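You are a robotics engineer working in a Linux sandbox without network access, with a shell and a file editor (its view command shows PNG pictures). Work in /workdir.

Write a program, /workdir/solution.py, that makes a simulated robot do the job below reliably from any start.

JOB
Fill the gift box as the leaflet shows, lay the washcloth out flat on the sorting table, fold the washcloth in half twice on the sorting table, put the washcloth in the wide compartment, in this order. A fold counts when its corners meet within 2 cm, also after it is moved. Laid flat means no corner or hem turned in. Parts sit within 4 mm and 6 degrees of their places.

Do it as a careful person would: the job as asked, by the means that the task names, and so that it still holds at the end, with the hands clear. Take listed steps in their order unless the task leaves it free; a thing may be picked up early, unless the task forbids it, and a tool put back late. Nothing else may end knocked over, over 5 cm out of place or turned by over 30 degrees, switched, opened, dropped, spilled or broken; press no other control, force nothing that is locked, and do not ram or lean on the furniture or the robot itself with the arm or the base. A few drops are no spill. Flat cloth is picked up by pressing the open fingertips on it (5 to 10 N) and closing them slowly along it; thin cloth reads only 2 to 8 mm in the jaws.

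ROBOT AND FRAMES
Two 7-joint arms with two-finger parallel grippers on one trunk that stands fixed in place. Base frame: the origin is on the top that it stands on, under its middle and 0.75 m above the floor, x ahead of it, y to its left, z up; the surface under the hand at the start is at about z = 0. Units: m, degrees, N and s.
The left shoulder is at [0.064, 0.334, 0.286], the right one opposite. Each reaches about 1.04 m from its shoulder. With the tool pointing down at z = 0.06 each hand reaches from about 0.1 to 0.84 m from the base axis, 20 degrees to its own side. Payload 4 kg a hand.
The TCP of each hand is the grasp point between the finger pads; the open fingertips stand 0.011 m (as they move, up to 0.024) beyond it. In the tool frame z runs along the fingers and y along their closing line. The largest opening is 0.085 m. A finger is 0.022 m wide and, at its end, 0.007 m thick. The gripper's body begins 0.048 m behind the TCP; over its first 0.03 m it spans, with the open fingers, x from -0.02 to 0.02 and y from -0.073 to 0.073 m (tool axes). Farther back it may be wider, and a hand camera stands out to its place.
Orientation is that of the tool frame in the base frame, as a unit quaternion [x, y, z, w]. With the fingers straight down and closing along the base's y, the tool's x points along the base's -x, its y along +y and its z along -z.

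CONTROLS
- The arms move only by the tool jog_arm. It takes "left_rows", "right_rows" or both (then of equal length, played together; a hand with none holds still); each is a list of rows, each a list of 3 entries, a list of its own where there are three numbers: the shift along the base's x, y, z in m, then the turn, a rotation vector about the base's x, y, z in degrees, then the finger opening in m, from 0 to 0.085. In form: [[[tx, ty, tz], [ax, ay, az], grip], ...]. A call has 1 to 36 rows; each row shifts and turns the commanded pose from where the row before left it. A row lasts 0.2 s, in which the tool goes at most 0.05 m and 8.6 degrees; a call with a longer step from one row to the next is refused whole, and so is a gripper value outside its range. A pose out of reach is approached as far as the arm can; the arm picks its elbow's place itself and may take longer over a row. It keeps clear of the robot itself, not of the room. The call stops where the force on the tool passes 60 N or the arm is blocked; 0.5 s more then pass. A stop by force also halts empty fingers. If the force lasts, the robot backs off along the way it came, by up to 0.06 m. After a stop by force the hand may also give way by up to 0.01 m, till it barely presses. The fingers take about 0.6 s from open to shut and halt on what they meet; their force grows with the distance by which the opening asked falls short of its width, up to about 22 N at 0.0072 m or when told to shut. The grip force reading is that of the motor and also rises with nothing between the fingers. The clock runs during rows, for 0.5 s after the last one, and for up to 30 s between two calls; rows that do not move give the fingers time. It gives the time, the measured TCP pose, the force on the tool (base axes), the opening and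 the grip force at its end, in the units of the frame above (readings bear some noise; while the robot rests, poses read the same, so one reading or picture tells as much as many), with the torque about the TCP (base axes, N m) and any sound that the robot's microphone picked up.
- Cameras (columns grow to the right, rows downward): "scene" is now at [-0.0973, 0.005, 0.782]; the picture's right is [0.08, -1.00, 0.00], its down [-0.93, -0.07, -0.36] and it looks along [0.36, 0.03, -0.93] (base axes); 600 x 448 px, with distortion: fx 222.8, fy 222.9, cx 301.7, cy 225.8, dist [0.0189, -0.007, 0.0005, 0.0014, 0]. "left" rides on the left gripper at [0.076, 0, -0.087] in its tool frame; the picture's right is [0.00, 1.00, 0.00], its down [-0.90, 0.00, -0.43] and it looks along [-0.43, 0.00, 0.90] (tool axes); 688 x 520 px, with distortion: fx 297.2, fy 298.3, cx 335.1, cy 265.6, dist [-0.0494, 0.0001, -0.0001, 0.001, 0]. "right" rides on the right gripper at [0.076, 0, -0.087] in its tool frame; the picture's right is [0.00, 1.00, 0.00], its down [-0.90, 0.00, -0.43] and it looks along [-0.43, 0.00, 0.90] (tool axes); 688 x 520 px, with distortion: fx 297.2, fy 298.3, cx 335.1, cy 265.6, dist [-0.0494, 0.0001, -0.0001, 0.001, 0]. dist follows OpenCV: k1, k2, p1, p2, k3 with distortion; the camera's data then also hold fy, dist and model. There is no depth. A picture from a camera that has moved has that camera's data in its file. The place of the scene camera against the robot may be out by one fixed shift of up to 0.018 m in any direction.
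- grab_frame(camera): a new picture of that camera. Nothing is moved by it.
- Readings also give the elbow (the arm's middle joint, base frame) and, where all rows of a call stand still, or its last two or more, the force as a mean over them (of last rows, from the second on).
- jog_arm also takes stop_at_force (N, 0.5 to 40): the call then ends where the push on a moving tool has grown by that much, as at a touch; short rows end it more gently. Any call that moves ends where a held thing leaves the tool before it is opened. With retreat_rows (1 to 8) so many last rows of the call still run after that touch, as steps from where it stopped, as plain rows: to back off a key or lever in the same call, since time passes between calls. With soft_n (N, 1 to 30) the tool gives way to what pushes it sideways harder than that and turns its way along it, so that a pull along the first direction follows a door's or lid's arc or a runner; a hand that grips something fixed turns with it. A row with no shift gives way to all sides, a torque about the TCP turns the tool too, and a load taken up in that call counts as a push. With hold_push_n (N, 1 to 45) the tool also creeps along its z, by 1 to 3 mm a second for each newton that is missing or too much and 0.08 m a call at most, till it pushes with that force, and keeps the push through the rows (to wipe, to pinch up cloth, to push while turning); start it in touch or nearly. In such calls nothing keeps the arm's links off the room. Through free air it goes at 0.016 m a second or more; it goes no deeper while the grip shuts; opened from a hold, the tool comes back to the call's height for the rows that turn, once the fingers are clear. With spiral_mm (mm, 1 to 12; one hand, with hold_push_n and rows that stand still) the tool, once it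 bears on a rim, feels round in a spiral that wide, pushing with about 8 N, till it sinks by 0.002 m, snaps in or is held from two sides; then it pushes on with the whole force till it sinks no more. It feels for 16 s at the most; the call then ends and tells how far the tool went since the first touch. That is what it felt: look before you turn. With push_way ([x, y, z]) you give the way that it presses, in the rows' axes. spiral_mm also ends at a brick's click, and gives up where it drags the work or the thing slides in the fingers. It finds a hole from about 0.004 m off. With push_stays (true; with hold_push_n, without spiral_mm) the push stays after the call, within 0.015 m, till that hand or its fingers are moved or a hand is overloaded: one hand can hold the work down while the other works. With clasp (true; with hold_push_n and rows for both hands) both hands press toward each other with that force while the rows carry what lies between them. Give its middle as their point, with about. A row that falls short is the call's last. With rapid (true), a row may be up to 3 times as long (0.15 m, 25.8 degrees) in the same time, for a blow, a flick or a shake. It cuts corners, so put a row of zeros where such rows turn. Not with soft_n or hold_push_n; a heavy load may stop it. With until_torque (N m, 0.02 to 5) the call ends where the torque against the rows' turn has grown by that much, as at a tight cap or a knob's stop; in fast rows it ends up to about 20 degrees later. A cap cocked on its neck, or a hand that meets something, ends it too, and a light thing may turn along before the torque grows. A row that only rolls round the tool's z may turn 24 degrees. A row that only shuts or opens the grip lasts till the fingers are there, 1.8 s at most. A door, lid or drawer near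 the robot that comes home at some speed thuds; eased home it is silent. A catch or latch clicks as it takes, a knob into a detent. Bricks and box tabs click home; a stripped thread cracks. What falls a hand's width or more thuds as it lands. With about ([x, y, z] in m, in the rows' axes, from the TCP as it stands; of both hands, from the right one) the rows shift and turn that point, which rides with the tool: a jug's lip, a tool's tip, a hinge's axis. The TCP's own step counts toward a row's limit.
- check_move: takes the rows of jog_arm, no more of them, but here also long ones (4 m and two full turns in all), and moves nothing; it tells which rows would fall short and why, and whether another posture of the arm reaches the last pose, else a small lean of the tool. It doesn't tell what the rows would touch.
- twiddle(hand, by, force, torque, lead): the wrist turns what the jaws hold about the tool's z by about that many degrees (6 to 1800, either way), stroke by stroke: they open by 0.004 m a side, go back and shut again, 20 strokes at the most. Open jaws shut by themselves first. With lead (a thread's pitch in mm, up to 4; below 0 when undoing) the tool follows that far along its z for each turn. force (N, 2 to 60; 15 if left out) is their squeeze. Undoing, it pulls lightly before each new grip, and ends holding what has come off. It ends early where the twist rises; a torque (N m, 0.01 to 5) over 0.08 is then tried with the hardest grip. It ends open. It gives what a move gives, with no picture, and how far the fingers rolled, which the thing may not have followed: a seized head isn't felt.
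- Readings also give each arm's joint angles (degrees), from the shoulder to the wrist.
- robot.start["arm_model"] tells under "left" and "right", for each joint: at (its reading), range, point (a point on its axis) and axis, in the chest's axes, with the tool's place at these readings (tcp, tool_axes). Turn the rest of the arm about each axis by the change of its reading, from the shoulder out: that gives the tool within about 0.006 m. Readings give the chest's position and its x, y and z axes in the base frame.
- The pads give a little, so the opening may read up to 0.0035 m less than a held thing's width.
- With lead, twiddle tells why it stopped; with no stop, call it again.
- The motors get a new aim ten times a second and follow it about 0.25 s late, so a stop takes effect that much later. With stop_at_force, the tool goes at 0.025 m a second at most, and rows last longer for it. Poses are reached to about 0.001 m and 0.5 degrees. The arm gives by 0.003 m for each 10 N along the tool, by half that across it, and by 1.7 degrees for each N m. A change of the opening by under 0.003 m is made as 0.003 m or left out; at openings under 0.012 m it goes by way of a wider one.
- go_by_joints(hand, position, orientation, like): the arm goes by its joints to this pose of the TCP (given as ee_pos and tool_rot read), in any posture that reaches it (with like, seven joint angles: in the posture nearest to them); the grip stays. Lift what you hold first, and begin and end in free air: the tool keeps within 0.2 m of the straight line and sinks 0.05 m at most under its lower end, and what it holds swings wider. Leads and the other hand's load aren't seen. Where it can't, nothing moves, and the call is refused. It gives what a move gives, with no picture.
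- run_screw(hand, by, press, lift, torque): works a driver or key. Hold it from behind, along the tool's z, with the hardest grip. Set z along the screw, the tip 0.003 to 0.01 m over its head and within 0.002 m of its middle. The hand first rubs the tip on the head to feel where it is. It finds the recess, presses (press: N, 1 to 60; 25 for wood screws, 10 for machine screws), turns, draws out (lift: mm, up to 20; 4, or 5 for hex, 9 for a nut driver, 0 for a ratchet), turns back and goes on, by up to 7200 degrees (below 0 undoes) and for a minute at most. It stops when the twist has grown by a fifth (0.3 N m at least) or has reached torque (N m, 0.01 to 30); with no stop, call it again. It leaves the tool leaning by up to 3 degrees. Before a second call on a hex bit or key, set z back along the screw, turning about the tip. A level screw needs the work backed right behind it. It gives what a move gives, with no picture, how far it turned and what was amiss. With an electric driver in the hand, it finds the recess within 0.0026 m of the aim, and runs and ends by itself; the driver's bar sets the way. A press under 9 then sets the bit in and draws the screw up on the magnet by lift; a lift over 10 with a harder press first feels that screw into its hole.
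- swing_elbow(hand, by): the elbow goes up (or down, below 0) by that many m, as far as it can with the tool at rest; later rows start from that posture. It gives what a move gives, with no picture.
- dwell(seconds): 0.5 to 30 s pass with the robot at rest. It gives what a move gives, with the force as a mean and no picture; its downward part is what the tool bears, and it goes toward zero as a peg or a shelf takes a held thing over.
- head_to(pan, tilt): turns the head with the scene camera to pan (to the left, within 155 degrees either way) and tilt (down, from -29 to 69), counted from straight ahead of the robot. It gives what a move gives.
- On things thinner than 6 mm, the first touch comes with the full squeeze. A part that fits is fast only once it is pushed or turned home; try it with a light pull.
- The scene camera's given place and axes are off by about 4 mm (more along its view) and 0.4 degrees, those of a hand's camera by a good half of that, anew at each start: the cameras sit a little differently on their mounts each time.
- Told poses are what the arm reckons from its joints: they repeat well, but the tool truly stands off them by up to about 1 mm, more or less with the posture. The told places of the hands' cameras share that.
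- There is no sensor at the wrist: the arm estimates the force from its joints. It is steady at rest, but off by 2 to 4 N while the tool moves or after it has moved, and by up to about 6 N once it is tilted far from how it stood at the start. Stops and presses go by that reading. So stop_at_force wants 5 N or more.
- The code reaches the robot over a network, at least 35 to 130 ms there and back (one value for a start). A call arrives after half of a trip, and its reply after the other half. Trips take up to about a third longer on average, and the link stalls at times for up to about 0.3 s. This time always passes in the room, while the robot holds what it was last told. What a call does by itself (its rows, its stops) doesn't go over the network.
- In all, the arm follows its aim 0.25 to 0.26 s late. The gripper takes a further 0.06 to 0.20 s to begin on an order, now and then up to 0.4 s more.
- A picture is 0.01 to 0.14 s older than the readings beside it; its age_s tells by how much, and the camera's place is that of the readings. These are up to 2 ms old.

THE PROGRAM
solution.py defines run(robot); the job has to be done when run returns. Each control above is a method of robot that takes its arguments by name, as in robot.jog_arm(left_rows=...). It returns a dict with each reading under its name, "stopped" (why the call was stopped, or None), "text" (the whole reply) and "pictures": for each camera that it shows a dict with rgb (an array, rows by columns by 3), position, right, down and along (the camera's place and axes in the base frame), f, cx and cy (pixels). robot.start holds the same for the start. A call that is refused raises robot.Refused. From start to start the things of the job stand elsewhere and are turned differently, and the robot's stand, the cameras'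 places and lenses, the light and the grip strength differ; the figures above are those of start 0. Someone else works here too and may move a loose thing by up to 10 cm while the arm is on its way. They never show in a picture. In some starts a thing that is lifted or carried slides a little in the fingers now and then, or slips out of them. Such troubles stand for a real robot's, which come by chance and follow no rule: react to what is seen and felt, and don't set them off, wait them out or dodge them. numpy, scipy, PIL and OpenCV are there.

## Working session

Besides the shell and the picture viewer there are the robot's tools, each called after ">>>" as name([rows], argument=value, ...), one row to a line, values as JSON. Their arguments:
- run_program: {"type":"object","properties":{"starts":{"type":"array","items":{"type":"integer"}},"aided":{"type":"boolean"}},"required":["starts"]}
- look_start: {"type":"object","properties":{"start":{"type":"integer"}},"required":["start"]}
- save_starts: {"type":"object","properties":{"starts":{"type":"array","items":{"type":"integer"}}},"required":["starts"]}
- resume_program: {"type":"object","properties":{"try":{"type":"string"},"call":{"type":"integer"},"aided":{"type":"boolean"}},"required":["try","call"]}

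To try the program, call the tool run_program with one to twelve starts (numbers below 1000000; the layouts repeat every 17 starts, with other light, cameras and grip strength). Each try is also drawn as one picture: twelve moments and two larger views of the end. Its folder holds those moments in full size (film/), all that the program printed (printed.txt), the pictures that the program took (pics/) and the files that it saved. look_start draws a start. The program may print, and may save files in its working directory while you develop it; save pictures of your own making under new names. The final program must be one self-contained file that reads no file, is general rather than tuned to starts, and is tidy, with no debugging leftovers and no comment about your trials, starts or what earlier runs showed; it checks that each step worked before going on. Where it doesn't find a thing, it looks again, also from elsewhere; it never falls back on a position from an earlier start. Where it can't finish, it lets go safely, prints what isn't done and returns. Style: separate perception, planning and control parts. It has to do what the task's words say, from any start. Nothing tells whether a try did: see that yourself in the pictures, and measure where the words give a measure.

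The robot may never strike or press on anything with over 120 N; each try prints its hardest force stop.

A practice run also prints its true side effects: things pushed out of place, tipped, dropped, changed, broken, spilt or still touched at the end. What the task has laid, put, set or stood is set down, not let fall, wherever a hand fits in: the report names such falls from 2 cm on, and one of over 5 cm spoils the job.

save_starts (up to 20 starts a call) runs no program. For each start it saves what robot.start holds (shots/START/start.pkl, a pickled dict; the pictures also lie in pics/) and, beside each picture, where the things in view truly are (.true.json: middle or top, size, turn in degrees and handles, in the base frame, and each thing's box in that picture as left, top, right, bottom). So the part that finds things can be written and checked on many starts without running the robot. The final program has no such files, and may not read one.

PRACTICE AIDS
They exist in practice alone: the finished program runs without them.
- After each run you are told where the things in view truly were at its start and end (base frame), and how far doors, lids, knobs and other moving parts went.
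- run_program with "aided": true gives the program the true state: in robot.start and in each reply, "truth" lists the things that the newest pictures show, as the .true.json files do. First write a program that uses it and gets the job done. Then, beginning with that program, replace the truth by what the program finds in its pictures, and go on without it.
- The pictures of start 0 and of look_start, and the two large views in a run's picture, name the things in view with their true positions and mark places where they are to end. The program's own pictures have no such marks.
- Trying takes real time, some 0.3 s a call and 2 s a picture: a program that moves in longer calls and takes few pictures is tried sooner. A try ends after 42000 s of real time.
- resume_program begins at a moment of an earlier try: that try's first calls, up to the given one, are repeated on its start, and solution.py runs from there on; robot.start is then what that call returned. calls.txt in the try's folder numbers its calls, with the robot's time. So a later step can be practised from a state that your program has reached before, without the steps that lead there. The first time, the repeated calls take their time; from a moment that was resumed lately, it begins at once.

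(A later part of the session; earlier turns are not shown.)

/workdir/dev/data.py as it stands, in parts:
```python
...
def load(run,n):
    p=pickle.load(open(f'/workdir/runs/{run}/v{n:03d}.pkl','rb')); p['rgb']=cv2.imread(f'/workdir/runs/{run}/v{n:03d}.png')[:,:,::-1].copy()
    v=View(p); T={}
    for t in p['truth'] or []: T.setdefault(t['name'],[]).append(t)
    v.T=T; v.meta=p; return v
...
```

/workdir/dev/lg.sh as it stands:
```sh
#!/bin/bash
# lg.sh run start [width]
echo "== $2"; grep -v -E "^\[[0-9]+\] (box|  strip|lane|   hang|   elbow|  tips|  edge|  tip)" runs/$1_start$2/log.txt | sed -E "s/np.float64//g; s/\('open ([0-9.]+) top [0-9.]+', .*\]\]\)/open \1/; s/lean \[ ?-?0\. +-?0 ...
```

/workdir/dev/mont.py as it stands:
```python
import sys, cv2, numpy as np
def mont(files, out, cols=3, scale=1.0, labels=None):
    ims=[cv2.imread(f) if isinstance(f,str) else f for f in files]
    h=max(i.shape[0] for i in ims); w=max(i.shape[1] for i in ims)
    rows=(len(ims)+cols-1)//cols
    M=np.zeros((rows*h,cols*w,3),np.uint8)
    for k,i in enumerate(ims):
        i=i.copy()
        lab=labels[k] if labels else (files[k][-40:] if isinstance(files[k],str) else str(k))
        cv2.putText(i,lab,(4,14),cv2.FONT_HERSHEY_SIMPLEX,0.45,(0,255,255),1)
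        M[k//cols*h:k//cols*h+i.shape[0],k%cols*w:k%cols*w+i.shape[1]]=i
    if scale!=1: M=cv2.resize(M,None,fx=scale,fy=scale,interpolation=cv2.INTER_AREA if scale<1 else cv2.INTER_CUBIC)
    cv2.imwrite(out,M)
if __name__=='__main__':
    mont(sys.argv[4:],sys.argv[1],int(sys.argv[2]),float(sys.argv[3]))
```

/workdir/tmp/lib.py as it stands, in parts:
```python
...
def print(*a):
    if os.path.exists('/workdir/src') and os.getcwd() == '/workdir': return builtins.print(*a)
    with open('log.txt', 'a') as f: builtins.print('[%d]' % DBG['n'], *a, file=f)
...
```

>>> run_program(starts=[178,170,179,180,181,182,183,184,185,186,187,188], aided=true)

```text
start 178: the program ran to its end; ended at 571 s after 329 calls; force stops 0; side effects: none; picture: runs/125_start178/film.png
truly, at the start (base frame, m): long strip middle [0.566, -0.481, 0.028], turned -45.0 degrees; short strip middle [0.495, -0.551, 0.028], turned -45.0 degrees; short strip middle [0.531, -0.516, 0.028], turned -45.0 degrees; pink jar middle [0.453, -0.597, 0.04], turned -7.0 degrees; yellow jar middle [0.453, -0.704, 0.04], turned -57.0 degrees; green jar middle [0.4, -0.544, 0.04], turned -32.0 degrees; purple jar middle [0.347, -0.598, 0.04], turned -107.0 degrees; orange jar middle [0.507, -0.65, 0.04], turned 18.0 degrees; blue jar middle [0.4, -0.651, 0.04], turned -82.0 degrees; washcloth middle [0.035, -0.143, 0.021], its own corners [[0.072, -0.173, 0.003], [0.021, -0.069, 0.006], [-0.032, -0.168, 0.031], [0.06, -0.244, 0.003]], 29% lying open; sorting table top [0.362, -0.189, 0.0], turned -45.0 degrees; wide compartment top [0.365, -0.381, 0.01], turned -45.0 degrees; gift leaflet middle [0.406, -0.056, 0.133], turned -34.0 degrees; gift board middle [0.407, -0.498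, 0.01], turned -45.0 degrees; gift box middle [0.328, -0.419, 0.031], turned -45.0 degrees
truly, at the end (base frame, m): long strip middle [0.266, -0.482, 0.03], turned -45.0 degrees; short strip middle [0.245, -0.461, 0.03], turned -135.0 degrees; short strip middle [0.287, -0.503, 0.03], turned -135.0 degrees; pink jar middle [0.244, -0.422, 0.043], turned -8.0 degrees; yellow jar middle [0.285, -0.464, 0.043], turned -58.0 degrees; green jar middle [0.325, -0.504, 0.043], turned -33.0 degrees; purple jar middle [0.206, -0.461, 0.043], turned -108.0 degrees; orange jar middle [0.249, -0.503, 0.043], turned 16.0 degrees; washcloth middle [0.361, -0.355, 0.023], its own corners [[0.369, -0.269, 0.013], [0.349, -0.281, 0.012], [0.365, -0.269, 0.037], [0.366, -0.266, 0.017]], 26% lying open; sorting table top [0.362, -0.189, 0.0], turned -45.0 degrees; wide compartment top [0.366, -0.383, 0.01], turned -45.0 degrees; gift box middle [0.328, -0.42, 0.031], turned -45.0 degrees; gift board middle [0.407, -0.499, 0.01], turned -45.0 degrees; gift leaflet middle [0.425, -0.037, 0.133], turned -39.0 degrees

start 170: the program ran to its end; ended at 564 s after 320 calls; force stops 0; side effects: none; picture: runs/125_start170/film.png
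truly, at the start (base frame, m): long strip middle [0.566, -0.481, 0.028], turned -45.0 degrees; short strip middle [0.495, -0.552, 0.028], turned -45.0 degrees; short strip middle [0.53, -0.516, 0.028], turned -45.0 degrees; pink jar middle [0.453, -0.598, 0.04], turned -7.0 degrees; yellow jar middle [0.417, -0.744, 0.037], turned 25.0 degrees; green jar middle [0.4, -0.544, 0.04], turned -32.0 degrees; purple jar middle [0.346, -0.598, 0.04], turned -107.0 degrees; orange jar middle [0.539, -0.68, 0.037], turned 95.0 degrees; blue jar middle [0.4, -0.651, 0.04], turned -82.0 degrees; washcloth middle [0.089, -0.157, 0.021], its own corners [[0.121, -0.195, 0.003], [0.082, -0.085, 0.005], [0.023, -0.172, 0.03], [0.092, -0.267, 0.003]], 28% lying open; sorting table top [0.362, -0.189, 0.0], turned -45.0 degrees; wide compartment top [0.365, -0.381, 0.01], turned -45.0 degrees; gift leaflet middle [0.389, -0.051, 0.133], turned -35.0 degrees; gift box middle [0.327, -0.419, 0.031], turned -45.0 degrees; gift board middle [0.407, -0.499, 0.01], turned -45.0 degrees
truly, at the end (base frame, m): long strip middle [0.265, -0.481, 0.03], turned -45.0 degrees; short strip middle [0.245, -0.46, 0.03], turned -127.0 degrees; pink jar middle [0.244, -0.421, 0.043], turned 22.0 degrees; yellow jar middle [0.282, -0.462, 0.043], turned 28.0 degrees; purple jar middle [0.206, -0.459, 0.043], turned -108.0 degrees; washcloth middle [0.361, -0.355, 0.023], its own corners [[0.367, -0.27, 0.019], [0.359, -0.272, 0.013], [0.36, -0.271, 0.034], [0.365, -0.266, 0.024]], 26% lying open; sorting table top [0.362, -0.189, 0.0], turned -45.0 degrees; wide compartment top [0.366, -0.382, 0.01], turned -45.0 degrees; gift box middle [0.328, -0.42, 0.031], turned -45.0 degrees; gift board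 middle [0.407, -0.499, 0.01], turned -45.0 degrees; gift leaflet middle [0.411, -0.029, 0.133], turned -39.0 degrees
truly, parts that move: right drawer of the table slides from 0 (shut) to 310 (open) mm: 0 at the start, 0 to 0 on the way, 0 at the end

start 179: the program ran to its end; ended at 580 s after 337 calls; force stops 0; side effects: none; picture: runs/125_start179/film.png
truly, at the start (base frame, m): long strip middle [0.566, -0.481, 0.028], turned -45.0 degrees; short strip middle [0.495, -0.551, 0.028], turned -45.0 degrees; short strip middle [0.531, -0.516, 0.028], turned -45.0 degrees; pink jar middle [0.453, -0.597, 0.04], turned -7.0 degrees; yellow jar middle [0.484, -0.734, 0.038], turned 150.0 degrees; green jar middle [0.4, -0.544, 0.04], turned -32.0 degrees; purple jar middle [0.347, -0.598, 0.04], turned -107.0 degrees; orange jar middle [0.507, -0.65, 0.04], turned 18.0 degrees; blue jar middle [0.4, -0.651, 0.04], turned -82.0 degrees; washcloth middle [0.15, -0.12, 0.019], its own corners [[0.178, -0.162, 0.003], [0.169, -0.047, 0.003], [0.058, -0.013, 0.023], [0.115, -0.224, 0.003]], 36% lying open; sorting table top [0.362, -0.189, 0.0], turned -45.0 degrees; wide compartment top [0.365, -0.381, 0.01], turned -45.0 degrees; gift leaflet middle [0.383, -0.046, 0.133], turned -49.0 degrees; gift box middle [0.328, -0.419, 0.031], turned -45.0 degrees; gift board middle [0.407, -0.498, 0.01], turned -45.0 degrees
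truly, at the end (base frame, m): long strip middle [0.265, -0.482, 0.03], turned -45.0 degrees; short strip middle [0.245, -0.461, 0.03], turned -135.0 degrees; pink jar middle [0.244, -0.422, 0.043], turned -8.0 degrees; yellow jar middle [0.285, -0.463, 0.043], turned 146.0 degrees; purple jar middle [0.205, -0.46, 0.043], turned -108.0 degrees; orange jar middle [0.246, -0.501, 0.043], turned 17.0 degrees; washcloth middle [0.361, -0.354, 0.023], its own corners [[0.367, -0.267, 0.013], [0.352, -0.278, 0.037], [0.365, -0.266, 0.024], [0.367, -0.268, 0.019]], 25% lying open; sorting table top [0.362, -0.189, 0.0], turned -45.0 degrees; wide compartment top [0.365, -0.383, 0.01], turned -45.0 degrees; gift box middle [0.327, -0.42, 0.031], turned -45.0 degrees; gift board middle [0.407, -0.498, 0.01], turned -45.0 degrees; gift leaflet middle [0.404, -0.027, 0.133], turned -49.0 degrees

start 180: the program ran to its end; ended at 856 s after 477 calls; force stops 0; side effects: none; picture: runs/125_start180/film.png
truly, at the start (base frame, m): long strip middle [0.566, -0.481, 0.028], turned -45.0 degrees; short strip middle [0.495, -0.552, 0.028], turned -45.0 degrees; short strip middle [0.53, -0.516, 0.028], turned -45.0 degrees; pink jar middle [0.453, -0.598, 0.04], turned -7.0 degrees; yellow jar middle [0.43, -0.751, 0.037], turned -131.0 degrees; green jar middle [0.401, -0.532, 0.04], turned 62.0 degrees; purple jar middle [0.346, -0.598, 0.04], turned -107.0 degrees; orange jar middle [0.525, -0.646, 0.04], turned -172.0 degrees; blue jar middle [0.4, -0.651, 0.04], turned -82.0 degrees; washcloth middle [0.131, -0.104, 0.022], its own corners [[0.163, -0.136, 0.003], [0.133, -0.027, 0.007], [0.06, -0.112, 0.032], [0.133, -0.212, 0.003]],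 28% lying open; sorting table top [0.362, -0.189, 0.0], turned -45.0 degrees; wide compartment top [0.365, -0.381, 0.01], turned -45.0 degrees; gift leaflet middle [0.436, -0.08, 0.133], turned -58.0 degrees; gift board middle [0.407, -0.499, 0.01], turned -45.0 degrees; gift box middle [0.327, -0.419, 0.031], turned -45.0 degrees
truly, at the end (base frame, m): long strip middle [0.266, -0.481, 0.03], turned -45.0 degrees; short strip middle [0.246, -0.461, 0.03], turned -136.0 degrees; pink jar middle [0.244, -0.421, 0.043], turned -9.0 degrees; yellow jar middle [0.283, -0.462, 0.043], turned -130.0 degrees; purple jar middle [0.206, -0.46, 0.043], turned -108.0 degrees; washcloth middle [0.361, -0.356, 0.023], its own corners [[0.365, -0.267, 0.034], [0.363, -0.267, 0.026], [0.374, -0.272, 0.017], [0.362, -0.276, 0.013]], 26% lying open; sorting table top [0.362, -0.189, 0.0], turned -45.0 degrees; wide compartment top [0.366, -0.382, 0.01], turned -45.0 degrees; gift box middle [0.328, -0.42, 0.031], turned -45.0 degrees; gift board middle [0.407, -0.499, 0.01], turned -45.0 degrees; gift leaflet middle [0.436, -0.08, 0.133], turned -58.0 degrees
truly, parts that move: right drawer of the table slides from 0 (shut) to 310 (open) mm: 0 at the start, 0 to 0 on the way, 0 at the end

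start 181: the program ran to its end; ended at 904 s after 489 calls; force stops 0; side effects: none; picture: runs/125_start181/film.png
truly, at the start (base frame, m): long strip middle [0.566, -0.481, 0.028], turned -45.0 degrees; short strip middle [0.495, -0.551, 0.028], turned -45.0 degrees; short strip middle [0.531, -0.516, 0.028], turned -45.0 degrees; pink jar middle [0.453, -0.597, 0.04], turned -7.0 degrees; yellow jar middle [0.453, -0.704, 0.04], turned -57.0 degrees; green jar middle [0.4, -0.544, 0.04], turned -32.0 degrees; purple jar middle [0.347, -0.598, 0.04], turned -107.0 degrees; orange jar middle [0.525, -0.655, 0.04], turned -140.0 degrees; blue jar middle [0.4, -0.651, 0.04], turned -82.0 degrees; washcloth middle [0.112, -0.118, 0.021], its own corners [[0.148, -0.15, 0.003], [0.105, -0.043, 0.007], [0.041, -0.136, 0.032], [0.122, -0.224, 0.003]], 28% lying open; sorting table top [0.362, -0.189, 0.0], turned -45.0 degrees; wide compartment top [0.365, -0.381, 0.01], turned -45.0 degrees; gift leaflet middle [0.394, -0.023, 0.133], turned -41.0 degrees; gift board middle [0.407, -0.498, 0.01], turned -45.0 degrees; gift box middle [0.328, -0.419, 0.031], turned -45.0 degrees; teal t-shirt middle [0.607, -0.788, 0.037], its own corners (two of the hem, then the upper outer ends) [[0.662, -0.845, 0.002], [0.603, -0.801, 0.001], [0.638, -0.688, 0.001], [0.586, -0.885, 0.001]], the middle of its top edge [0.557, -0.72, 0.005], 19% lying open
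truly, at the end (base frame, m): long strip middle [0.266, -0.482, 0.03], turned -45.0 degrees; short strip middle [0.245, -0.461, 0.03], turned -136.0 degrees; short strip middle [0.286, -0.503, 0.03], turned -135.0 degrees; pink jar middle [0.242, -0.421, 0.043], turned -9.0 degrees; yellow jar middle [0.284, -0.463, 0.043], turned -58.0 degrees; green jar middle [0.325, -0.504, 0.043], turned -34.0 degrees; purple jar middle [0.206, -0.46, 0.043], turned -137.0 degrees; orange jar middle [0.245, -0.5, 0.043], turned -141.0 degrees; blue jar middle [0.288, -0.544, 0.043], turned -86.0 degrees; washcloth middle [0.359, -0.355, 0.023], its own corners [[0.362, -0.271, 0.013], [0.357, -0.274, 0.03], [0.366, -0.265, 0.022], [0.367, -0.268, 0.017]], 26% lying open; sorting table top [0.362, -0.189, 0.0], turned -45.0 degrees; wide compartment top [0.366, -0.383, 0.01], turned -45.0 degrees; gift box middle [0.328, -0.42, 0.031], turned -45.0 degrees; gift board middle [0.407, -0.498, 0.01], turned -45.0 degrees; gift leaflet middle [0.394, -0.023, 0.133], turned -41.0 degrees

start 182: the program ran to its end; ended at 1786 s after 912 calls; force stops 0; side effects: none; picture: runs/125_start182/film.png
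truly, at the start (base frame, m): long strip middle [0.566, -0.481, 0.028], turned -45.0 degrees; short strip middle [0.495, -0.551, 0.028], turned -45.0 degrees; short strip middle [0.531, -0.516, 0.028], turned -45.0 degrees; pink jar middle [0.453, -0.597, 0.04], turned -7.0 degrees; yellow jar middle [0.444, -0.74, 0.04], turned 160.0 degrees; green jar middle [0.4, -0.544, 0.04], turned -32.0 degrees; purple jar middle [0.347, -0.598, 0.04], turned -107.0 degrees; orange jar middle [0.507, -0.65, 0.04], turned 18.0 degrees; blue jar middle [0.4, -0.651, 0.04], turned -82.0 degrees; washcloth middle [0.127, -0.142, 0.024], its own corners [[0.15, -0.178, 0.003], [0.137, -0.063, 0.009], [0.148, -0.159, 0.062], [0.085, -0.244, 0.003]], 25% lying open; sorting table top [0.362, -0.189, 0.0], turned -45.0 degrees; wide compartment top [0.365, -0.381, 0.01], turned -45.0 degrees; gift leaflet middle [0.398, -0.046, 0.133], turned -53.0 degrees; gift board middle [0.407, -0.498, 0.01], turned -45.0 degrees; gift box middle [0.328, -0.419, 0.031], turned -45.0 degrees
truly, at the end (base frame, m): long strip middle [0.268, -0.481, 0.03], turned -45.0 degrees; short strip middle [0.248, -0.461, 0.03], turned -135.0 degrees; pink jar middle [0.247, -0.421, 0.043], turned -8.0 degrees; yellow jar middle [0.287, -0.461, 0.043], turned 159.0 degrees; purple jar middle [0.208, -0.459, 0.043], turned -108.0 degrees; washcloth middle [0.36, -0.356, 0.023], its own corners [[0.366, -0.267, 0.017], [0.363, -0.272, 0.013], [0.358, -0.272, 0.03], [0.367, -0.264, 0.022]], 26% lying open; sorting table top [0.362, -0.189, 0.0], turned -45.0 degrees; wide compartment top [0.367, -0.381, 0.01], turned -45.0 degrees; gift box middle [0.329, -0.419, 0.031], turned -45.0 degrees; gift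 board middle [0.407, -0.498, 0.01], turned -45.0 degrees; gift leaflet middle [0.412, -0.034, 0.133], turned -52.0 degrees

start 183: the program ran to its end; ended at 689 s after 391 calls; force stops 0; side effects: none; picture: runs/125_start183/film.png
truly, at the start (base frame, m): long strip middle [0.566, -0.481, 0.028], turned -45.0 degrees; short strip middle [0.495, -0.551, 0.028], turned -45.0 degrees; short strip middle [0.531, -0.516, 0.028], turned -45.0 degrees; pink jar middle [0.453, -0.597, 0.04], turned -7.0 degrees; yellow jar middle [0.463, -0.733, 0.04], turned 175.0 degrees; green jar middle [0.4, -0.544, 0.04], turned -32.0 degrees; purple jar middle [0.347, -0.598, 0.04], turned -107.0 degrees; orange jar middle [0.507, -0.65, 0.04], turned 18.0 degrees; blue jar middle [0.4, -0.651, 0.04], turned -82.0 degrees; washcloth middle [0.051, -0.156, 0.02], its own corners [[0.089, -0.192, 0.003], [0.041, -0.083, 0.004], [-0.072, -0.096, 0.009], [0.063, -0.267, 0.003]], 34% lying open; sorting table top [0.362, -0.189, 0.0], turned -45.0 degrees; wide compartment top [0.365, -0.381, 0.01], turned -45.0 degrees; gift leaflet middle [0.384, -0.025, 0.133], turned -39.0 degrees; gift board middle [0.407, -0.498, 0.01], turned -45.0 degrees; gift box middle [0.328, -0.419, 0.031], turned -45.0 degrees
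truly, at the end (base frame, m): long strip middle [0.266, -0.482, 0.03], turned -45.0 degrees; short strip middle [0.246, -0.46, 0.03], turned -138.0 degrees; pink jar middle [0.245, -0.423, 0.043], turned -8.0 degrees; yellow jar middle [0.287, -0.464, 0.043], turned 172.0 degrees; purple jar middle [0.206, -0.459, 0.043], turned -107.0 degrees; washcloth middle [0.36, -0.357, 0.023], its own corners [[0.365, -0.268, 0.013], [0.349, -0.309, 0.013], [0.358, -0.273, 0.03], [0.366, -0.265, 0.019]], 26% lying open; sorting table top [0.362, -0.189, 0.0], turned -45.0 degrees; wide compartment top [0.366, -0.382, 0.01], turned -45.0 degrees; gift box middle [0.328, -0.42, 0.031], turned -45.0 degrees; gift board middle [0.407, -0.498, 0.01], turned -45.0 degrees; gift leaflet middle [0.395, -0.013, 0.133], turned -40.0 degrees

start 184: the program ran to its end; ended at 1017 s after 534 calls; force stops 0; side effects: none; picture: runs/125_start184/film.png
truly, at the start (base frame, m): long strip middle [0.566, -0.481, 0.028], turned -45.0 degrees; short strip middle [0.495, -0.551, 0.028], turned -45.0 degrees; short strip middle [0.531, -0.516, 0.028], turned -45.0 degrees; pink jar middle [0.443, -0.591, 0.04], turned -44.0 degrees; yellow jar middle [0.465, -0.754, 0.037], turned -105.0 degrees; green jar middle [0.388, -0.539, 0.04], turned 53.0 degrees; purple jar middle [0.347, -0.598, 0.04], turned -107.0 degrees; orange jar middle [0.507, -0.65, 0.04], turned 18.0 degrees; blue jar middle [0.4, -0.651, 0.04], turned -82.0 degrees; washcloth middle [0.119, -0.148, 0.022], its own corners [[0.148, -0.187, 0.003], [0.133, -0.07, 0.007], [0.044, -0.151, 0.035], [0.115, -0.256, 0.003]], 30% lying open; sorting table top [0.362, -0.189, 0.0], turned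 -45.0 degrees; wide compartment top [0.365, -0.381, 0.01], turned -45.0 degrees; gift board middle [0.407, -0.498, 0.01], turned -45.0 degrees; gift box middle [0.328, -0.419, 0.031], turned -45.0 degrees; gift leaflet middle [0.446, -0.11, 0.133], turned -56.0 degrees
truly, at the end (base frame, m): long strip middle [0.268, -0.481, 0.03], turned -45.0 degrees; short strip middle [0.247, -0.46, 0.03], turned 45.0 degrees; short strip middle [0.288, -0.502, 0.03], turned -135.0 degrees; pink jar middle [0.245, -0.42, 0.043], turned -44.0 degrees; yellow jar middle [0.288, -0.46, 0.043], turned -102.0 degrees; green jar middle [0.329, -0.502, 0.043], turned 54.0 degrees; purple jar middle [0.208, -0.459, 0.043], turned -76.0 degrees; orange jar middle [0.25, -0.501, 0.043], turned 14.0 degrees; washcloth middle [0.363, -0.351, 0.023], its own corners [[0.368, -0.264, 0.023], [0.357, -0.274, 0.045], [0.359, -0.271, 0.013], [0.366, -0.265, 0.018]], 24% lying open; sorting table top [0.362, -0.189, 0.0], turned -45.0 degrees; wide compartment top [0.367, -0.381, 0.01], turned -45.0 degrees; gift box middle [0.329, -0.419, 0.031], turned -45.0 degrees; gift leaflet middle [0.46, -0.102, 0.133], turned -56.0 degrees; gift board middle [0.407, -0.498, 0.01], turned -45.0 degrees

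start 185: the program ran to its end; ended at 565 s after 323 calls; force stops 0; side effects: none; picture: runs/125_start185/film.png
truly, at the start (base frame, m): long strip middle [0.566, -0.481, 0.028], turned -45.0 degrees; short strip middle [0.495, -0.551, 0.028], turned -45.0 degrees; short strip middle [0.531, -0.516, 0.028], turned -45.0 degrees; pink jar middle [0.453, -0.597, 0.04], turned -7.0 degrees; yellow jar middle [0.468, -0.726, 0.04], turned 151.0 degrees; green jar middle [0.4, -0.544, 0.04], turned -32.0 degrees; purple jar middle [0.347, -0.598, 0.04], turned -107.0 degrees; orange jar middle [0.507, -0.65, 0.04], turned 18.0 degrees; blue jar middle [0.4, -0.651, 0.04], turned -82.0 degrees; washcloth middle [0.074, -0.16, 0.022], its own corners [[0.108, -0.195, 0.003], [0.073, -0.082, 0.006], [0.002, -0.173, 0.032], [0.076, -0.266, 0.003]], 29% lying open; sorting table top [0.362, -0.189, 0.0], turned -45.0 degrees; wide compartment top [0.365, -0.381, 0.01], turned -45.0 degrees; gift leaflet middle [0.462, -0.073, 0.133], turned -45.0 degrees; gift box middle [0.328, -0.419, 0.031], turned -45.0 degrees; gift board middle [0.407, -0.498, 0.01], turned -45.0 degrees
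truly, at the end (base frame, m): long strip middle [0.265, -0.483, 0.03], turned -46.0 degrees; short strip middle [0.244, -0.461, 0.03], turned -134.0 degrees; short strip middle [0.285, -0.503, 0.03], turned -135.0 degrees; pink jar middle [0.242, -0.423, 0.043], turned -8.0 degrees; yellow jar middle [0.282, -0.462, 0.043], turned 150.0 degrees; green jar middle [0.323, -0.505, 0.043], turned -33.0 degrees; purple jar middle [0.205, -0.461, 0.043], turned -108.0 degrees; orange jar middle [0.248, -0.502, 0.043], turned 17.0 degrees; blue jar middle [0.287, -0.545, 0.043], turned -81.0 degrees; washcloth middle [0.359, -0.357, 0.023], its own corners [[0.371, -0.273, 0.018], [0.359, -0.272, 0.013], [0.36, -0.271, 0.033], [0.368, -0.267, 0.027]], 26% lying open; sorting table top [0.362, -0.189, 0.0], turned -45.0 degrees; wide compartment top [0.365, -0.383, 0.01], turned -45.0 degrees; gift box middle [0.327, -0.421, 0.031], turned -45.0 degrees; gift board middle [0.406, -0.499, 0.01], turned -45.0 degrees; gift leaflet middle [0.462, -0.073, 0.133], turned -45.0 degrees

start 186: the program ran to its end; ended at 556 s after 321 calls; force stops 0; side effects: none; picture: runs/125_start186/film.png
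truly, at the start (base frame, m): long strip middle [0.566, -0.481, 0.028], turned -45.0 degrees; short strip middle [0.495, -0.552, 0.028], turned -45.0 degrees; short strip middle [0.53, -0.516, 0.028], turned -45.0 degrees; pink jar middle [0.453, -0.598, 0.04], turned -7.0 degrees; yellow jar middle [0.441, -0.737, 0.04], turned -15.0 degrees; green jar middle [0.4, -0.544, 0.04], turned -32.0 degrees; purple jar middle [0.333, -0.623, 0.04], turned -76.0 degrees; orange jar middle [0.54, -0.656, 0.04], turned 41.0 degrees; blue jar middle [0.386, -0.677, 0.04], turned 130.0 degrees; washcloth middle [0.128, -0.146, 0.021], its own corners [[0.155, -0.189, 0.003], [0.143, -0.074, 0.003], [0.061, -0.136, 0.031], [0.096, -0.255, 0.003]], 29% lying open; sorting table top [0.362, -0.189, 0.0], turned -45.0 degrees; wide compartment top [0.365, -0.381, 0.01], turned -45.0 degrees; gift leaflet middle [0.407, -0.04, 0.133], turned -58.0 degrees; gift board middle [0.407, -0.499, 0.01], turned -45.0 degrees; gift box middle [0.327, -0.419, 0.031], turned -45.0 degrees; teal t-shirt middle [0.606, -0.788, 0.037], its own corners (two of the hem, then the upper outer ends) [[0.662, -0.845, 0.002], [0.602, -0.801, 0.001], [0.638, -0.688, 0.001], [0.586, -0.885, 0.001]], the middle of its top edge [0.556, -0.72, 0.005], 19% lying open
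truly, at the end (base frame, m): long strip middle [0.267, -0.481, 0.03], turned -45.0 degrees; short strip middle [0.288, -0.502, 0.03], turned -136.0 degrees; short strip middle [0.247, -0.46, 0.03], turned -135.0 degrees; pink jar middle [0.245, -0.421, 0.043], turned -7.0 degrees; yellow jar middle [0.286, -0.461, 0.043], turned -16.0 degrees; green jar middle [0.326, -0.503, 0.043], turned -33.0 degrees; purple jar middle [0.207, -0.458, 0.043], turned -77.0 degrees; orange jar middle [0.247, -0.5, 0.043], turned 40.0 degrees; washcloth middle [0.364, -0.353, 0.023], its own corners [[0.376, -0.273, 0.018], [0.363, -0.268, 0.014], [0.362, -0.269, 0.032], [0.367, -0.264, 0.021]], 26% lying open; sorting table top [0.362, -0.189, 0.0], turned -45.0 degrees; wide compartment top [0.367, -0.381, 0.01], turned -45.0 degrees; gift box middle [0.329, -0.419, 0.031], turned -45.0 degrees; gift board middle [0.407, -0.499, 0.01], turned -45.0 degrees; gift leaflet middle [0.414, -0.035, 0.133], turned -58.0 degrees

start 187: the program ran to its end; ended at 725 s after 407 calls; force stops 0; side effects: none; picture: runs/125_start187/film.png
truly, at the start (base frame, m): long strip middle [0.566, -0.481, 0.028], turned -45.0 degrees; short strip middle [0.495, -0.551, 0.028], turned -45.0 degrees; short strip middle [0.531, -0.516, 0.028], turned -45.0 degrees; pink jar middle [0.453, -0.597, 0.04], turned -7.0 degrees; yellow jar middle [0.417, -0.743, 0.037], turned 25.0 degrees; green jar middle [0.4, -0.544, 0.04], turned -32.0 degrees; purple jar middle [0.347, -0.598, 0.04], turned -107.0 degrees; orange jar middle [0.54, -0.68, 0.037], turned 95.0 degrees; blue jar middle [0.4, -0.651, 0.04], turned -82.0 degrees; washcloth middle [0.089, -0.157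, 0.021], its own corners [[0.121, -0.195, 0.003], [0.082, -0.085, 0.005], [0.023, -0.172, 0.03], [0.092, -0.267, 0.003]], 28% lying open; sorting table top [0.362, -0.189, 0.0], turned -45.0 degrees; wide compartment top [0.365, -0.381, 0.01], turned -45.0 degrees; gift leaflet middle [0.389, -0.051, 0.133], turned -35.0 degrees; gift box middle [0.328, -0.419, 0.031], turned -45.0 degrees; gift board middle [0.407, -0.498, 0.01], turned -45.0 degrees
truly, at the end (base frame, m): long strip middle [0.267, -0.48, 0.03], turned -45.0 degrees; short strip middle [0.247, -0.459, 0.03], turned -135.0 degrees; short strip middle [0.288, -0.501, 0.03], turned -143.0 degrees; pink jar middle [0.245, -0.421, 0.043], turned -8.0 degrees; yellow jar middle [0.285, -0.46, 0.043], turned 26.0 degrees; green jar middle [0.327, -0.502, 0.043], turned -33.0 degrees; purple jar middle [0.208, -0.457, 0.043], turned -107.0 degrees; orange jar middle [0.245, -0.498, 0.043], turned 96.0 degrees; blue jar middle [0.289, -0.539, 0.043], turned -82.0 degrees; washcloth middle [0.363, -0.352, 0.023], its own corners [[0.37, -0.266, 0.018], [0.368, -0.263, 0.023], [0.359, -0.271, 0.028], [0.366, -0.265, 0.013]], 26% lying open; sorting table top [0.362, -0.189, 0.0], turned -45.0 degrees; wide compartment top [0.367, -0.381, 0.01], turned -45.0 degrees; gift box middle [0.329, -0.418, 0.031], turned -45.0 degrees; gift board middle [0.407, -0.498, 0.01], turned -45.0 degrees; gift leaflet middle [0.409, -0.029, 0.133], turned -39.0 degrees
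truly, parts that move: right drawer of the table slides from 0 (shut) to 310 (open) mm: 0 at the start, 0 to 0 on the way, 0 at the end

start 188: the program ran to its end; ended at 790 s after 445 calls; force stops 0; side effects: none; picture: runs/125_start188/film.png
truly, at the start (base frame, m): long strip middle [0.566, -0.481, 0.028], turned -45.0 degrees; short strip middle [0.495, -0.552, 0.028], turned -45.0 degrees; short strip middle [0.53, -0.516, 0.028], turned -45.0 degrees; pink jar middle [0.453, -0.598, 0.04], turned -7.0 degrees; yellow jar middle [0.435, -0.718, 0.04], turned 44.0 degrees; green jar middle [0.4, -0.544, 0.04], turned -32.0 degrees; purple jar middle [0.346, -0.598, 0.04], turned -107.0 degrees; orange jar middle [0.539, -0.651, 0.04], turned -29.0 degrees; blue jar middle [0.4, -0.651, 0.04], turned -82.0 degrees; washcloth middle [0.146, -0.148, 0.02], its own corners [[0.178, -0.186, 0.003], [0.156, -0.073, 0.005], [0.041, -0.063, 0.007], [0.149, -0.263, 0.003]], 34% lying open; sorting table top [0.362, -0.189, 0.0], turned -45.0 degrees; wide compartment top [0.365, -0.381, 0.01], turned -45.0 degrees; gift leaflet middle [0.466, -0.081, 0.133], turned -48.0 degrees; gift board middle [0.407, -0.499, 0.01], turned -45.0 degrees; gift box middle [0.327, -0.419, 0.031], turned -45.0 degrees; teal t-shirt middle [0.606, -0.788, 0.037], its own corners (two of the hem, then the upper outer ends) [[0.662, -0.845, 0.002], [0.602, -0.801, 0.001], [0.638, -0.688, 0.001], [0.586, -0.885, 0.001]], the middle of its top edge [0.556, -0.72, 0.005], 19% lying open
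truly, at the end (base frame, m): long strip middle [0.266, -0.482, 0.03], turned -45.0 degrees; short strip middle [0.245, -0.461, 0.03], turned -135.0 degrees; pink jar middle [0.244, -0.422, 0.043], turned -8.0 degrees; yellow jar middle [0.283, -0.463, 0.043], turned 43.0 degrees; purple jar middle [0.206, -0.46, 0.043], turned -108.0 degrees; washcloth middle [0.358, -0.356, 0.023], its own corners [[0.37, -0.27, 0.014], [0.365, -0.266, 0.018], [0.361, -0.271, 0.031], [0.356, -0.275, 0.013]], 26% lying open; sorting table top [0.362, -0.189, 0.0], turned -45.0 degrees; wide compartment top [0.366, -0.382, 0.01], turned -45.0 degrees; gift box middle [0.328, -0.42, 0.031], turned -45.0 degrees; gift board middle [0.407, -0.499, 0.01], turned -45.0 degrees; gift leaflet middle [0.466, -0.081, 0.133], turned -48.0 degrees
```

```bash
cd /workdir; for d in runs/125_*; do echo "== $d"; grep -E "another try|starts over|GAP|Done|Not done|righting|Error" $d/log.txt | sed 's/np.float64//g; s/  */ /g' | cut -c1-190; done
```

```text
== runs/125_start170
[76] GAP left 21 true 10 [ 1.7 9. 19.2 144.1 -0. 137.2] u [13. 5. 4. 12.] v [5. 9. 0. 3.]
[84] GAP right 16 true 8 [ 3. 11.5 19.2 145.4 13.5 140.8] u [13. 6. 4. 11.] v [14. 19. 15. 14.]
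[84] Done: the box is filled and the folded washcloth lies in its wide compartment.
== runs/125_start178
[33] The green jar needs another try: it is not in the fingers
[79] GAP left 23 true 13 [ -0.5 10.2 20.3 145.3 2. 137.9] u [13. 5. -0. 10.] v [4. 7. 4. 9.]
[87] GAP right 20 true 23 [ 4. 8. 23.7 145.8 10.5 139.2] u [28. 6. 5. 8.] v [11. 17. 13. 14.]
[87] Done: the box is filled and the folded washcloth lies in its wide compartment.
== runs/125_start179
[77] GAP left 21 true 16 [ -1.5 9.5 1.9 135.7 -1.5 140.7] u [ 4. 2. 2. 14.] v [ 8. 10. 6. -1.]
[85] GAP right 19 true 19 [ 1. 18.5 -0.6 138.9 15. 145.8] u [ 2. 3. 2. 20.] v [20. 21. 18. 16.]
[85] Done: the box is filled and the folded washcloth lies in its wide compartment.
== runs/125_start180
[58] Flattening starts over: stopped in row 18 (left hand): the held thing left the tool; the commanded pose is now the measured one
[60] Flattening starts over: the left arm fell short
[67] Flattening starts over: no side corner landed in the open
[78] Flattening starts over: no side corner landed in the open
[100] GAP left 17 true 10 [ 0.5 3.5 13.8 138.7 -0. 136.9] u [11. 3. 2. 4.] v [ 4. 9. -0. 10.]
[108] GAP right 13 true 13 [ 6.5 10. 18.7 144.3 6.5 140. ] u [18. 7. 11. 10.] v [12. 17. 6. 7.]
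[108] Done: the box is filled and the folded washcloth lies in its wide compartment.
== runs/125_start181
[38] The purple jar needs another try: it has been moved
[71] Flattening starts over: no side corner landed in the open
[73] Flattening starts over: the left arm fell short
[85] Flattening starts over: the right arm fell short
[105] GAP left 20 true 14 [ -0. 5.2 11.9 138.6 -1. 139.7] u [10. 3. 3. 6.] v [ 8. 12. -1. 3.]
[113] GAP right 14 true 13 [ 4. 16.5 11.7 144.1 6.5 139.9] u [12. 7. 5. 18.] v [11. 13. 10. 10.]
[113] Done: the box is filled and the folded washcloth lies in its wide compartment.
== runs/125_start182
[20] The short strip needs another try: it does not go in
[57] The blue jar needs another try: it does not stand in its place
[89] GAP left 19 true 18 [ -1. 15. 7.1 141. 0.5 136.9] u [ 7. 9. 0. 17.] v [17. 4. 4. 2.]
[94] Folding starts over: the folds have come apart
[104] Flattening starts over: no side corner landed in the open
[106] Flattening starts over: stopped in row 13 (left hand): the held thing left the tool; the commanded pose is now the measured one
[135] Flattening starts over: no corner of the cloth is in sight
[157] Flattening starts over: no corner of the cloth is in sight
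[181] GAP left 18 true 11 [ 0.5 13.5 10.8 142.2 1. 139.7] u [10. 6. 3. 14.] v [8. 8. 2. 4.]
[189] GAP right 15 true 12 [ 1. 15.5 14.8 145.1 10. 141.4] u [11. 6. 3. 15.] v [14. 12. 11. 10.]
[189] Done: the box is filled and the folded washcloth lies in its wide compartment.
== runs/125_start183
[54] Flattening starts over: stopped in row 18 (left hand): the held thing left the tool; the commanded pose is now the measured one
[62] Flattening starts over: stopped in row 16 (left hand): the held thing left the tool; the commanded pose is now the measured one
[85] GAP left 18 true 12 [ -1.5 10.5 13.8 142.1 2.5 139.3] u [ 5. 2. 1. 12.] v [9. 8. 3. 4.]
[93] GAP right 16 true 47 [ 1. 14.5 17.1 145.8 10. 141. ] u [46. 6. 3. 14.] v [30. 14. 12. 12.]
[93] Done: the box is filled and the folded washcloth lies in its wide compartment.
== runs/125_start184
[38] The purple jar needs another try: stopped in row 4 (right hand): the held thing left the tool; the commanded pose is now the measured one
[80] GAP left 16 true 16 [ -0. 11.5 6. 138.8 2. 139. ] u [ 3. -0. 2. 13.] v [ 5. 12. 4. 3.]
[84] Folding starts over: stopped in row 5 (right hand): the held thing left the tool; the commanded pose is now the measured one
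[96] Flattening starts over: no corner came free
[118] GAP left 17 true 15 [ -0.5 13. 9.5 141.3 2. 138.5] u [ 8. 2. 0. 14.] v [9. 8. 8. 2.]
[126] GAP right 12 true 15 [ -0. 12. 8. 140. 15. 138.6] u [12. 2. 0. 15.] v [18. 19. 20. 18.]
[126] Done: the box is filled and the folded washcloth lies in its wide compartment.
== runs/125_start185
[77] GAP left 16 true 11 [ 1.5 12.5 15.2 143.9 1. 136.6] u [14. 7. 2. 14.] v [ 4. 13. 4. 4.]
[85] GAP right 15 true 12 [ 3.5 12. 18.3 145.2 10. 141. ] u [14. 6. 4. 12.] v [11. 20. 14. 11.]
[85] Done: the box is filled and the folded washcloth lies in its wide compartment.
== runs/125_start186
[75] GAP left 18 true 14 [ -3. 9. 11.2 140.1 -1. 136.4] u [ 8. 2. 0. 12.] v [ 2. 10. 1. 0.]
[83] GAP right 15 true 15 [ 5. 15. 19.5 147.3 11.7 143.2] u [13. 9. 8. 15.] v [14. 27. 14. 14.]
[83] Done: the box is filled and the folded washcloth lies in its wide compartment.
== runs/125_start187
[32] The yellow jar needs another try: it does not stand in its place
[36] The yellow jar needs another try: stopped in row 4 (right hand): the held thing left the tool; the commanded pose is now the measured one
[51] The purple jar needs another try: it is not in the fingers
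[77] Flattening starts over: no side corner landed in the open
[98] GAP left 17 true 17 [ -1.5 15. 4.1 139.6 -1. 132.4] u [ 9. 6. 2. 19.] v [ 2. -0. -0. -1.]
[106] GAP right 12 true 12 [ 1.5 13.5 4.7 139.1 10.5 140.8] u [ 5. 3. 3. 15.] v [15. 18. 15. 14.]
[106] Done: the box is filled and the folded washcloth lies in its wide compartment.
== runs/125_start188
[56] Flattening starts over: no side corner landed in the open
[94] GAP left 14 true 11 [ 0.5 11.5 13.1 142.3 1.5 135.3] u [11. 6. 2. 11.] v [6. 2. 2. 9.]
[102] GAP right 13 true 15 [ 1. 11. 14.2 142.6 5. 132. ] u [17. 4. 5. 11.] v [ 6. 12. 6. 6.]
[102] Done: the box is filled and the folded washcloth lies in its wide compartment.
```

```bash
cd /workdir; python3 tmp/stats.py 125; for s in 178 183; do grep -E "FOLD rect|INBOX" runs/125_start$s/log.txt | cut -c1-220; done; cat > tmp/stripyaw.py <<'E'
import glob,pickle,sys,numpy as np
for d in sorted(sum((glob.glob('runs/%s_*'%r) for r in sys.argv[1:]),[])):
    last={};out=[]
    for f in sorted(glob.glob(d+'/v*.pkl')):
        T=pickle.load(open(f,'rb'))['truth'] or []
        B=[t for t in T if t['name']=='gift box']
        if not B: continue
        B=B[0]
        for t in T:
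            if t['name']=='short strip' and t['centre'][2]<0.033:
                r=np.array(t['centre'][:2])-B['centre'][:2]; u=(r[0]-r[1])*.707
                if abs(u)<0.05:
                    y=(t['yaw']-B['yaw'])%180-90; k='W' if u<0 else 'E'
                    if abs(y-last.get(k,0))>=2: out.append('%s%s:%+d'%(f[-7:-4],k,y)); last[k]=y
    print(d[5:],out)
E
python3 tmp/stripyaw.py 113 118 125
```

```text
W mean [-4.7, 2.8] sd [2.9, 3.2]
E mean [-14.2, -1.7] sd [2.7, 5.2]
table(rot) mean [[2.1, 5.3], [-3.8, 7.4], [-1.8, -2.4]] sd [[4.1, 2.2], [2.9, 2.7], [4.6, 5.3]]
stow drift mean [[3.2, 4.1], [2.2, 3.2], [1.3, 1.6]] sd [[7.3, 11.6], [6.3, 11.5], [6.6, 11.7]]
box mean [[5.2, 9.4], [-1.7, 10.6], [-0.5, -0.8]] sd [[7.4, 11.5], [7.1, 11.0], [8.4, 12.2]]
tuck mean [[-2.4, 1.6], [-0.4, 1.0], [-1.8, 3.2]] sd [[3.7, 2.6], [3.7, 2.9], [6.1, 2.0]]
final mean [[2.8, 11.0], [-2.1, 11.6], [-2.3, 2.4]] sd [[7.1, 10.7], [5.6, 11.0], [5.4, 12.8]]
l10 tab [2.1 5.3]+-[4.1 2.2] drift [3.2 4.1]+-[ 7.3 11.6] box [5.2 9.4]+-[ 7.4 11.5] fin [ 2.8 11. ]+-[ 7.1 10.7]
l21 tab [-5.9  2.1]+-[3.9 2.1] drift [-1.  -0.9]+-[3.4 3. ] box [-6.9  1.2]+-[3.6 2.1] fin [-4.9  0.6]+-[3.9 1.8]
l23 tab [-2.   9.8]+-[5.  4.3] drift [0.8 1.6]+-[3.6 3.9] box [-1.2 11.4]+-[4.5 3.9] fin [0.2 9.2]+-[1.2 5. ]
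l30 tab [-1.8 -2.4]+-[4.6 5.3] drift [1.3 1.6]+-[ 6.6 11.7] box [-0.5 -0.8]+-[ 8.4 12.2] fin [-2.3  2.4]+-[ 5.4 12.8]
l13 tab [3.9 7.8]+-[5.5 3.7] drift [1.8 2.5]+-[3.5 3.2] box [ 5.8 10.2]+-[4.4 3.3] fin [5.2 8.6]+-[3.6 4.1]
l20 tab [-3.8  7.4]+-[2.9 2.7] drift [2.2 3.2]+-[ 6.3 11.5] box [-1.7 10.6]+-[ 7.1 11. ] fin [-2.1 11.6]+-[ 5.6 11. ]
['170', '178', '179', '180', '181', '182', '183', '184', '185', '186', '187', '188']
[10. 12. 16. 10. 13. 12. 11. 15. 12. 13. 17. 11.]
[10. 23. 21. 16. 16. 12. 46. 16. 13. 17. 13. 19.]
[ 8. 24. 19. 13. 12. 12. 47. 15. 11. 15. 13. 16.]
170 [[3, 9], [-6, 8], [-2, 1]] [[4, -4], [6, 1], [1, -2]]
178 [[3, 8], [-2, 12], [5, 3]] [[11, 10], [10, 6], [11, 11]]
179 [[2, 2], [-2, 3], [-10, -9]] [[0, -6], [-1, -5], [5, -11]]
180 [[5, 7], [-4, 9], [6, 7]] [[-1, 8], [-6, 3], [-6, 0]]
181 [[3, 7], [-10, 5], [-5, 3]] [[0, -2], [5, 0], [-3, -10]]
182 [[0, 3], [-6, 7], [-5, -5]] [[-3, 3], [0, 1], [-3, 1]]
183 [[-2, 3], [-7, 3], [-4, -8]] [[-11, 39], [-10, 40], [-10, 36]]
184 [[0, 6], [-1, 8], [-7, -6]] [[7, -3], [6, -2], [9, -4]]
185 [[10, 6], [0, 11], [0, 0]] [[2, 0], [2, 0], [1, -1]]
186 [[8, 6], [0, 8], [-1, -4]] [[1, 0], [-4, -2], [-3, -1]]
187 [[-3, 2], [-4, 6], [-2, -11]] [[9, -3], [6, -6], [2, -2]]
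188 [[-4, 5], [-4, 9], [3, 0]] [[19, 7], [12, 2], [12, 2]]
[73]   FOLD rect [0.2758 0.1346] area 0.0354 gap3d 0.024 xy 0.017 top 0.020 W [-10, 2, 12] E [-16, -7, 20]
[76]   FOLD rect [0.1423 0.1344] area 0.0176 gap3d 0.024 xy 0.012 top 0.037 [[0, 0, 4], [-8, 3, 7], [-12, -2, 10], [-3, 5, 27]]
[83]   INBOX gap3d 0.029 xy 0.023 top 0.048 [[0, 0, 16], [14, 18, 15], [8, 18, 18], [16, 14, 36]] [-0.063, 0.116, 0.021] [-0.06   0.119] [0.14  0.147] area 0.0189
[84]   INBOX gap3d 0.032 xy 0.024 top 0.047 [[0, 0, 12], [6, 23, 13], [2, 23, 17], [3, 20, 37]] [-0.083, 0.13, 0.02] [-0.082  0.136] [0.144 0.145] area 0.0190
[79]   FOLD rect [0.2773 0.1339] area 0.0354 gap3d 0.016 xy 0.013 top 0.019 W [-3, -1, 11] E [-12, -4, 12]
[82]   FOLD rect [0.1391 0.1333] area 0.0177 gap3d 0.027 xy 0.011 top 0.038 [[0, 0, 3], [-3, -2, 8], [-3, -7, 16], [8, -4, 29]]
[89]   INBOX gap3d 0.050 xy 0.046 top 0.052 [[0, 0, 13], [-13, 42, 23], [-17, 43, 31], [-14, 28, 49]] [-0.05, 0.112, 0.029] [-0.052  0.128] [0.137 0.147] area 0.0190
[90]   INBOX gap3d 0.047 xy 0.047 top 0.050 [[0, 0, 13], [-17, 41, 13], [-19, 43, 19], [-19, 32, 30]] [-0.078, 0.122, 0.019] [-0.083  0.134] [0.141 0.145] area 0.0191
113_start152 []
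113_start153 ['030W:+4']
113_start154 []
113_start155 []
113_start156 ['012E:+74', '016E:+72']
113_start157 []
113_start158 []
113_start159 []
113_start160 ['032W:+4']
113_start161 []
113_start162 []
113_start163 ['036W:+3']
118_start164 []
118_start165 []
118_start166 []
118_start167 []
118_start168 ['032W:+2']
118_start169 []
118_start170 []
118_start171 []
118_start172 []
118_start173 []
118_start174 []
118_start175 []
125_start170 ['030W:+8']
125_start178 []
125_start179 []
125_start180 []
125_start181 []
125_start182 []
125_start183 ['045W:-3']
125_start184 []
125_start185 []
125_start186 []
125_start187 ['037E:-8']
125_start188 []
```

```bash
cd /workdir; dev/lg.sh 125 170 140 | grep -E "^\[(2[6-9]|3[01])\]"; dev/lg.sh 125 187 140 | grep -E "^\[(2[6-9]|3[0-7])\]"; dev/lg.sh 113 153 140 | grep -E "^\[(2[7-9]|3[0-2])\]"; dev/lg.sh 125 183 140 | grep -E "^\[(4[3-5])\]"; python3 dev/mont.py tmp/m.jpg 3 0.8 runs/125_start170/v0{29,30,31}.png runs/125_start187/v0{29,30,37}.png
```

```text
[26] lid ('[-1.1, -3.8, -1.0] y0.0 t12/20.3@-96', 21)
[27] lid ('[-1.2, -0.4, -0.6] y0.0 t12/14.2@-99', 53)
[27] lying? [-1.2, -0.4, -0.6] y0.0 t12/14.2@-99 0.7916666666666666
[27] grasp yellow jar Grasp(along=0.0, depth=0.016, lean=0, width=0.037, wide=0.0544) yaws 45 45 room 0.0120 0.0066
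[28] gripped 0.0383 [-0.2 0.7 0.9]
[29] box (array([-0.5, -0.2, 0. ]), '0.02', 76)
[29] above [-1.6, -1.0, -1.3] y0.0 t3/0.3@199 op 0.0383
[29] trim [-0.5 0.4 -0. ] 0.21 -> [ 0.2 -0.4 -0.1] -0.26
[29] seat 0.0019 0 0 [0.4 0. 1.7] True
[29] end off [-0.1 0. 1.9] 0.26
[30] box (array([0. , 0.2, 0. ]), '-0.00', 86)
[30] placed [-2.7, -0.9, 0.5] y0.0 t0/0.0@45 False [-3.2 -1.6 0. ]
[31] box (array([ 0.1, -0.1, 0. ]), '0.04', 90)
[31] placed [-2.9, -0.9, 0.5] y0.0 t0/0.0@45 False [-3. -1.7 0. ]
[26] lid ('[1.5, -4.9, 3.1] y0.0 t11/14.9@-85', 23)
[27] lid ('[0.3, -2.3, -0.5] y0.0 t11/13.7@-97', 51)
[27] lying? [0.3, -2.3, -0.5] y0.0 t11/13.7@-97 0.7708333333333334
[27] grasp yellow jar Grasp(along=0.0, depth=0.016, lean=0, width=0.037, wide=0.0544) yaws 45 45 room 0.0120 0.0066
[28] gripped 0.0381 [-1. 0. 2.2]
[29] box (array([-0.1, 0.3, 0. ]), '-0.06', 77)
[29] above [0.4, -1.7, -1.0] y0.0 t2/0.1@-28 op 0.0381
[29] trim [-0.3 0.1 0.6] 0.10 -> [-0.3 0. 0.6] 0.10
[29] seat 0.0009 0 0 [-1.9 1.7 1.4] True
[29] end off [-0.1 -0.1 0.9] -0.10
[30] box (array([-0.4, 0.1, 0. ]), '0.04', 86)
[30] placed [0.1, -1.8, 0.5] y0.0 t0/0.0@45 False [-2.2 -2.5 0. ]
[31] box (array([ 0.3, -0.3, 0. ]), '-0.04', 90)
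[31] placed [-0.3, -1.8, 0.5] y0.0 t0/0.0@45 False [-2.8 -2.3 0. ]
[32] box (array([0., 0., 0.]), '0.00', 90)
[32] placed [-0.2, -1.8, 0.5] y0.0 t0/0.0@45 False [-2.8 -2.4 0. ]
[32] The yellow jar needs another try: it does not stand in its place
[33] truth [([0.526, -0.126, 0.044], 68.0, 0)]
[34] lid ('[4.1, 2.6, -3.5] y0.0 t0/4.0@20', 27)
[35] lid ('[-0.0, 1.3, -1.1] y0.0 t0/3.0@155', 57)
[35] grasp yellow jar Grasp(along=0.0, depth=0.016, lean=0, width=0.037, wide=0.0544) yaws 135 45 room 0.0088 0.0066
[36] gripped 0.0381 [-1.7 -0.5 1.3]
[36] jog right t 215.0 [0.523, -0.127, 0.167] goal [0.524, -0.126, 0.166] yaw 135/135 F [-1.2 -0.6 0.7] op 0.0 stopped in row 4 (right hand)
[36] The yellow jar needs another try: stopped in row 4 (right hand): the held thing left the tool
[37] truth [([0.537, -0.125, 0.044], 70.0, 0)]
[27] lid ('[-0.9, -0.9, 0.3] y0.0 t12/13.8@-97', 51)
[27] grasp yellow jar Grasp(along=0.0, depth=0.016, lean=0, width=0.037, wide=0.0544) yaws 46 46 room 0.0120 0.0066
[28] gripped 0.038 [0.6 0.5 3.3]
[29] box (array([-0.2, -0.5, 0. ]), '-0.08', 76)
[29] above [-0.9, -1.9, 0.9] y0.0 t3/0.3@188 op 0.0380
[29] trim [ 0.1 -0.7 -0.4] 0.01 -> [ 0.1 -0.9 -0.1] 0.01
[29] seat 0.0004 0 0 [ 1.6 1.2 -1. ] False
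[29] end off [ 0.5 -0.4 0.4] -0.01
[30] box (array([-0.3, 0.3, 0. ]), '0.02', 90)
[30] placed [-2.4, -1.2, 0.5] y0.0 t0/0.0@45 False [-3.2 -2.1 0. ]
[31] box (array([-0. , -0.1, 0. ]), '0.03', 93)
[31] placed [-2.4, -1.1, 0.5] y0.0 t0/0.0@45 False [-3.4 -2.1 0. ]
[32] box (array([ 0.2, -0.3, 0. ]), '0.04', 92)
[32] placed [-2.8, -1.0, 0.5] y0.0 t0/0.0@45 False [-3.5 -2.3 0. ]
[32] The yellow jar needs another try: it does not stand in its place
[43] gripped 0.0375 [0.3 0.3 1.6]
[44] box (array([-0., 0., 0.]), '0.08', 36)
[44] above [-0.2, -0.3, -0.1] y0.0 t0/0.3@3 op 0.0375
[44] trim [-0.6 0. -0.6] 0.18 -> [ 0.4 -0.7 -0.9] 0.18
[44] seat 0.0001 0 0 [ 0.8 -0.7 0.7] False
[44] end off [-1.1 0.2 0.1] -0.18
[45] box (array([0. , 0.2, 0. ]), '-0.09', 37)
[45] placed [-2.6, 0.9, -0.5] y0.0 t0/0.0@45 True [-3.1 -0.8 0. ]
[45] blue jar t 272.6
```

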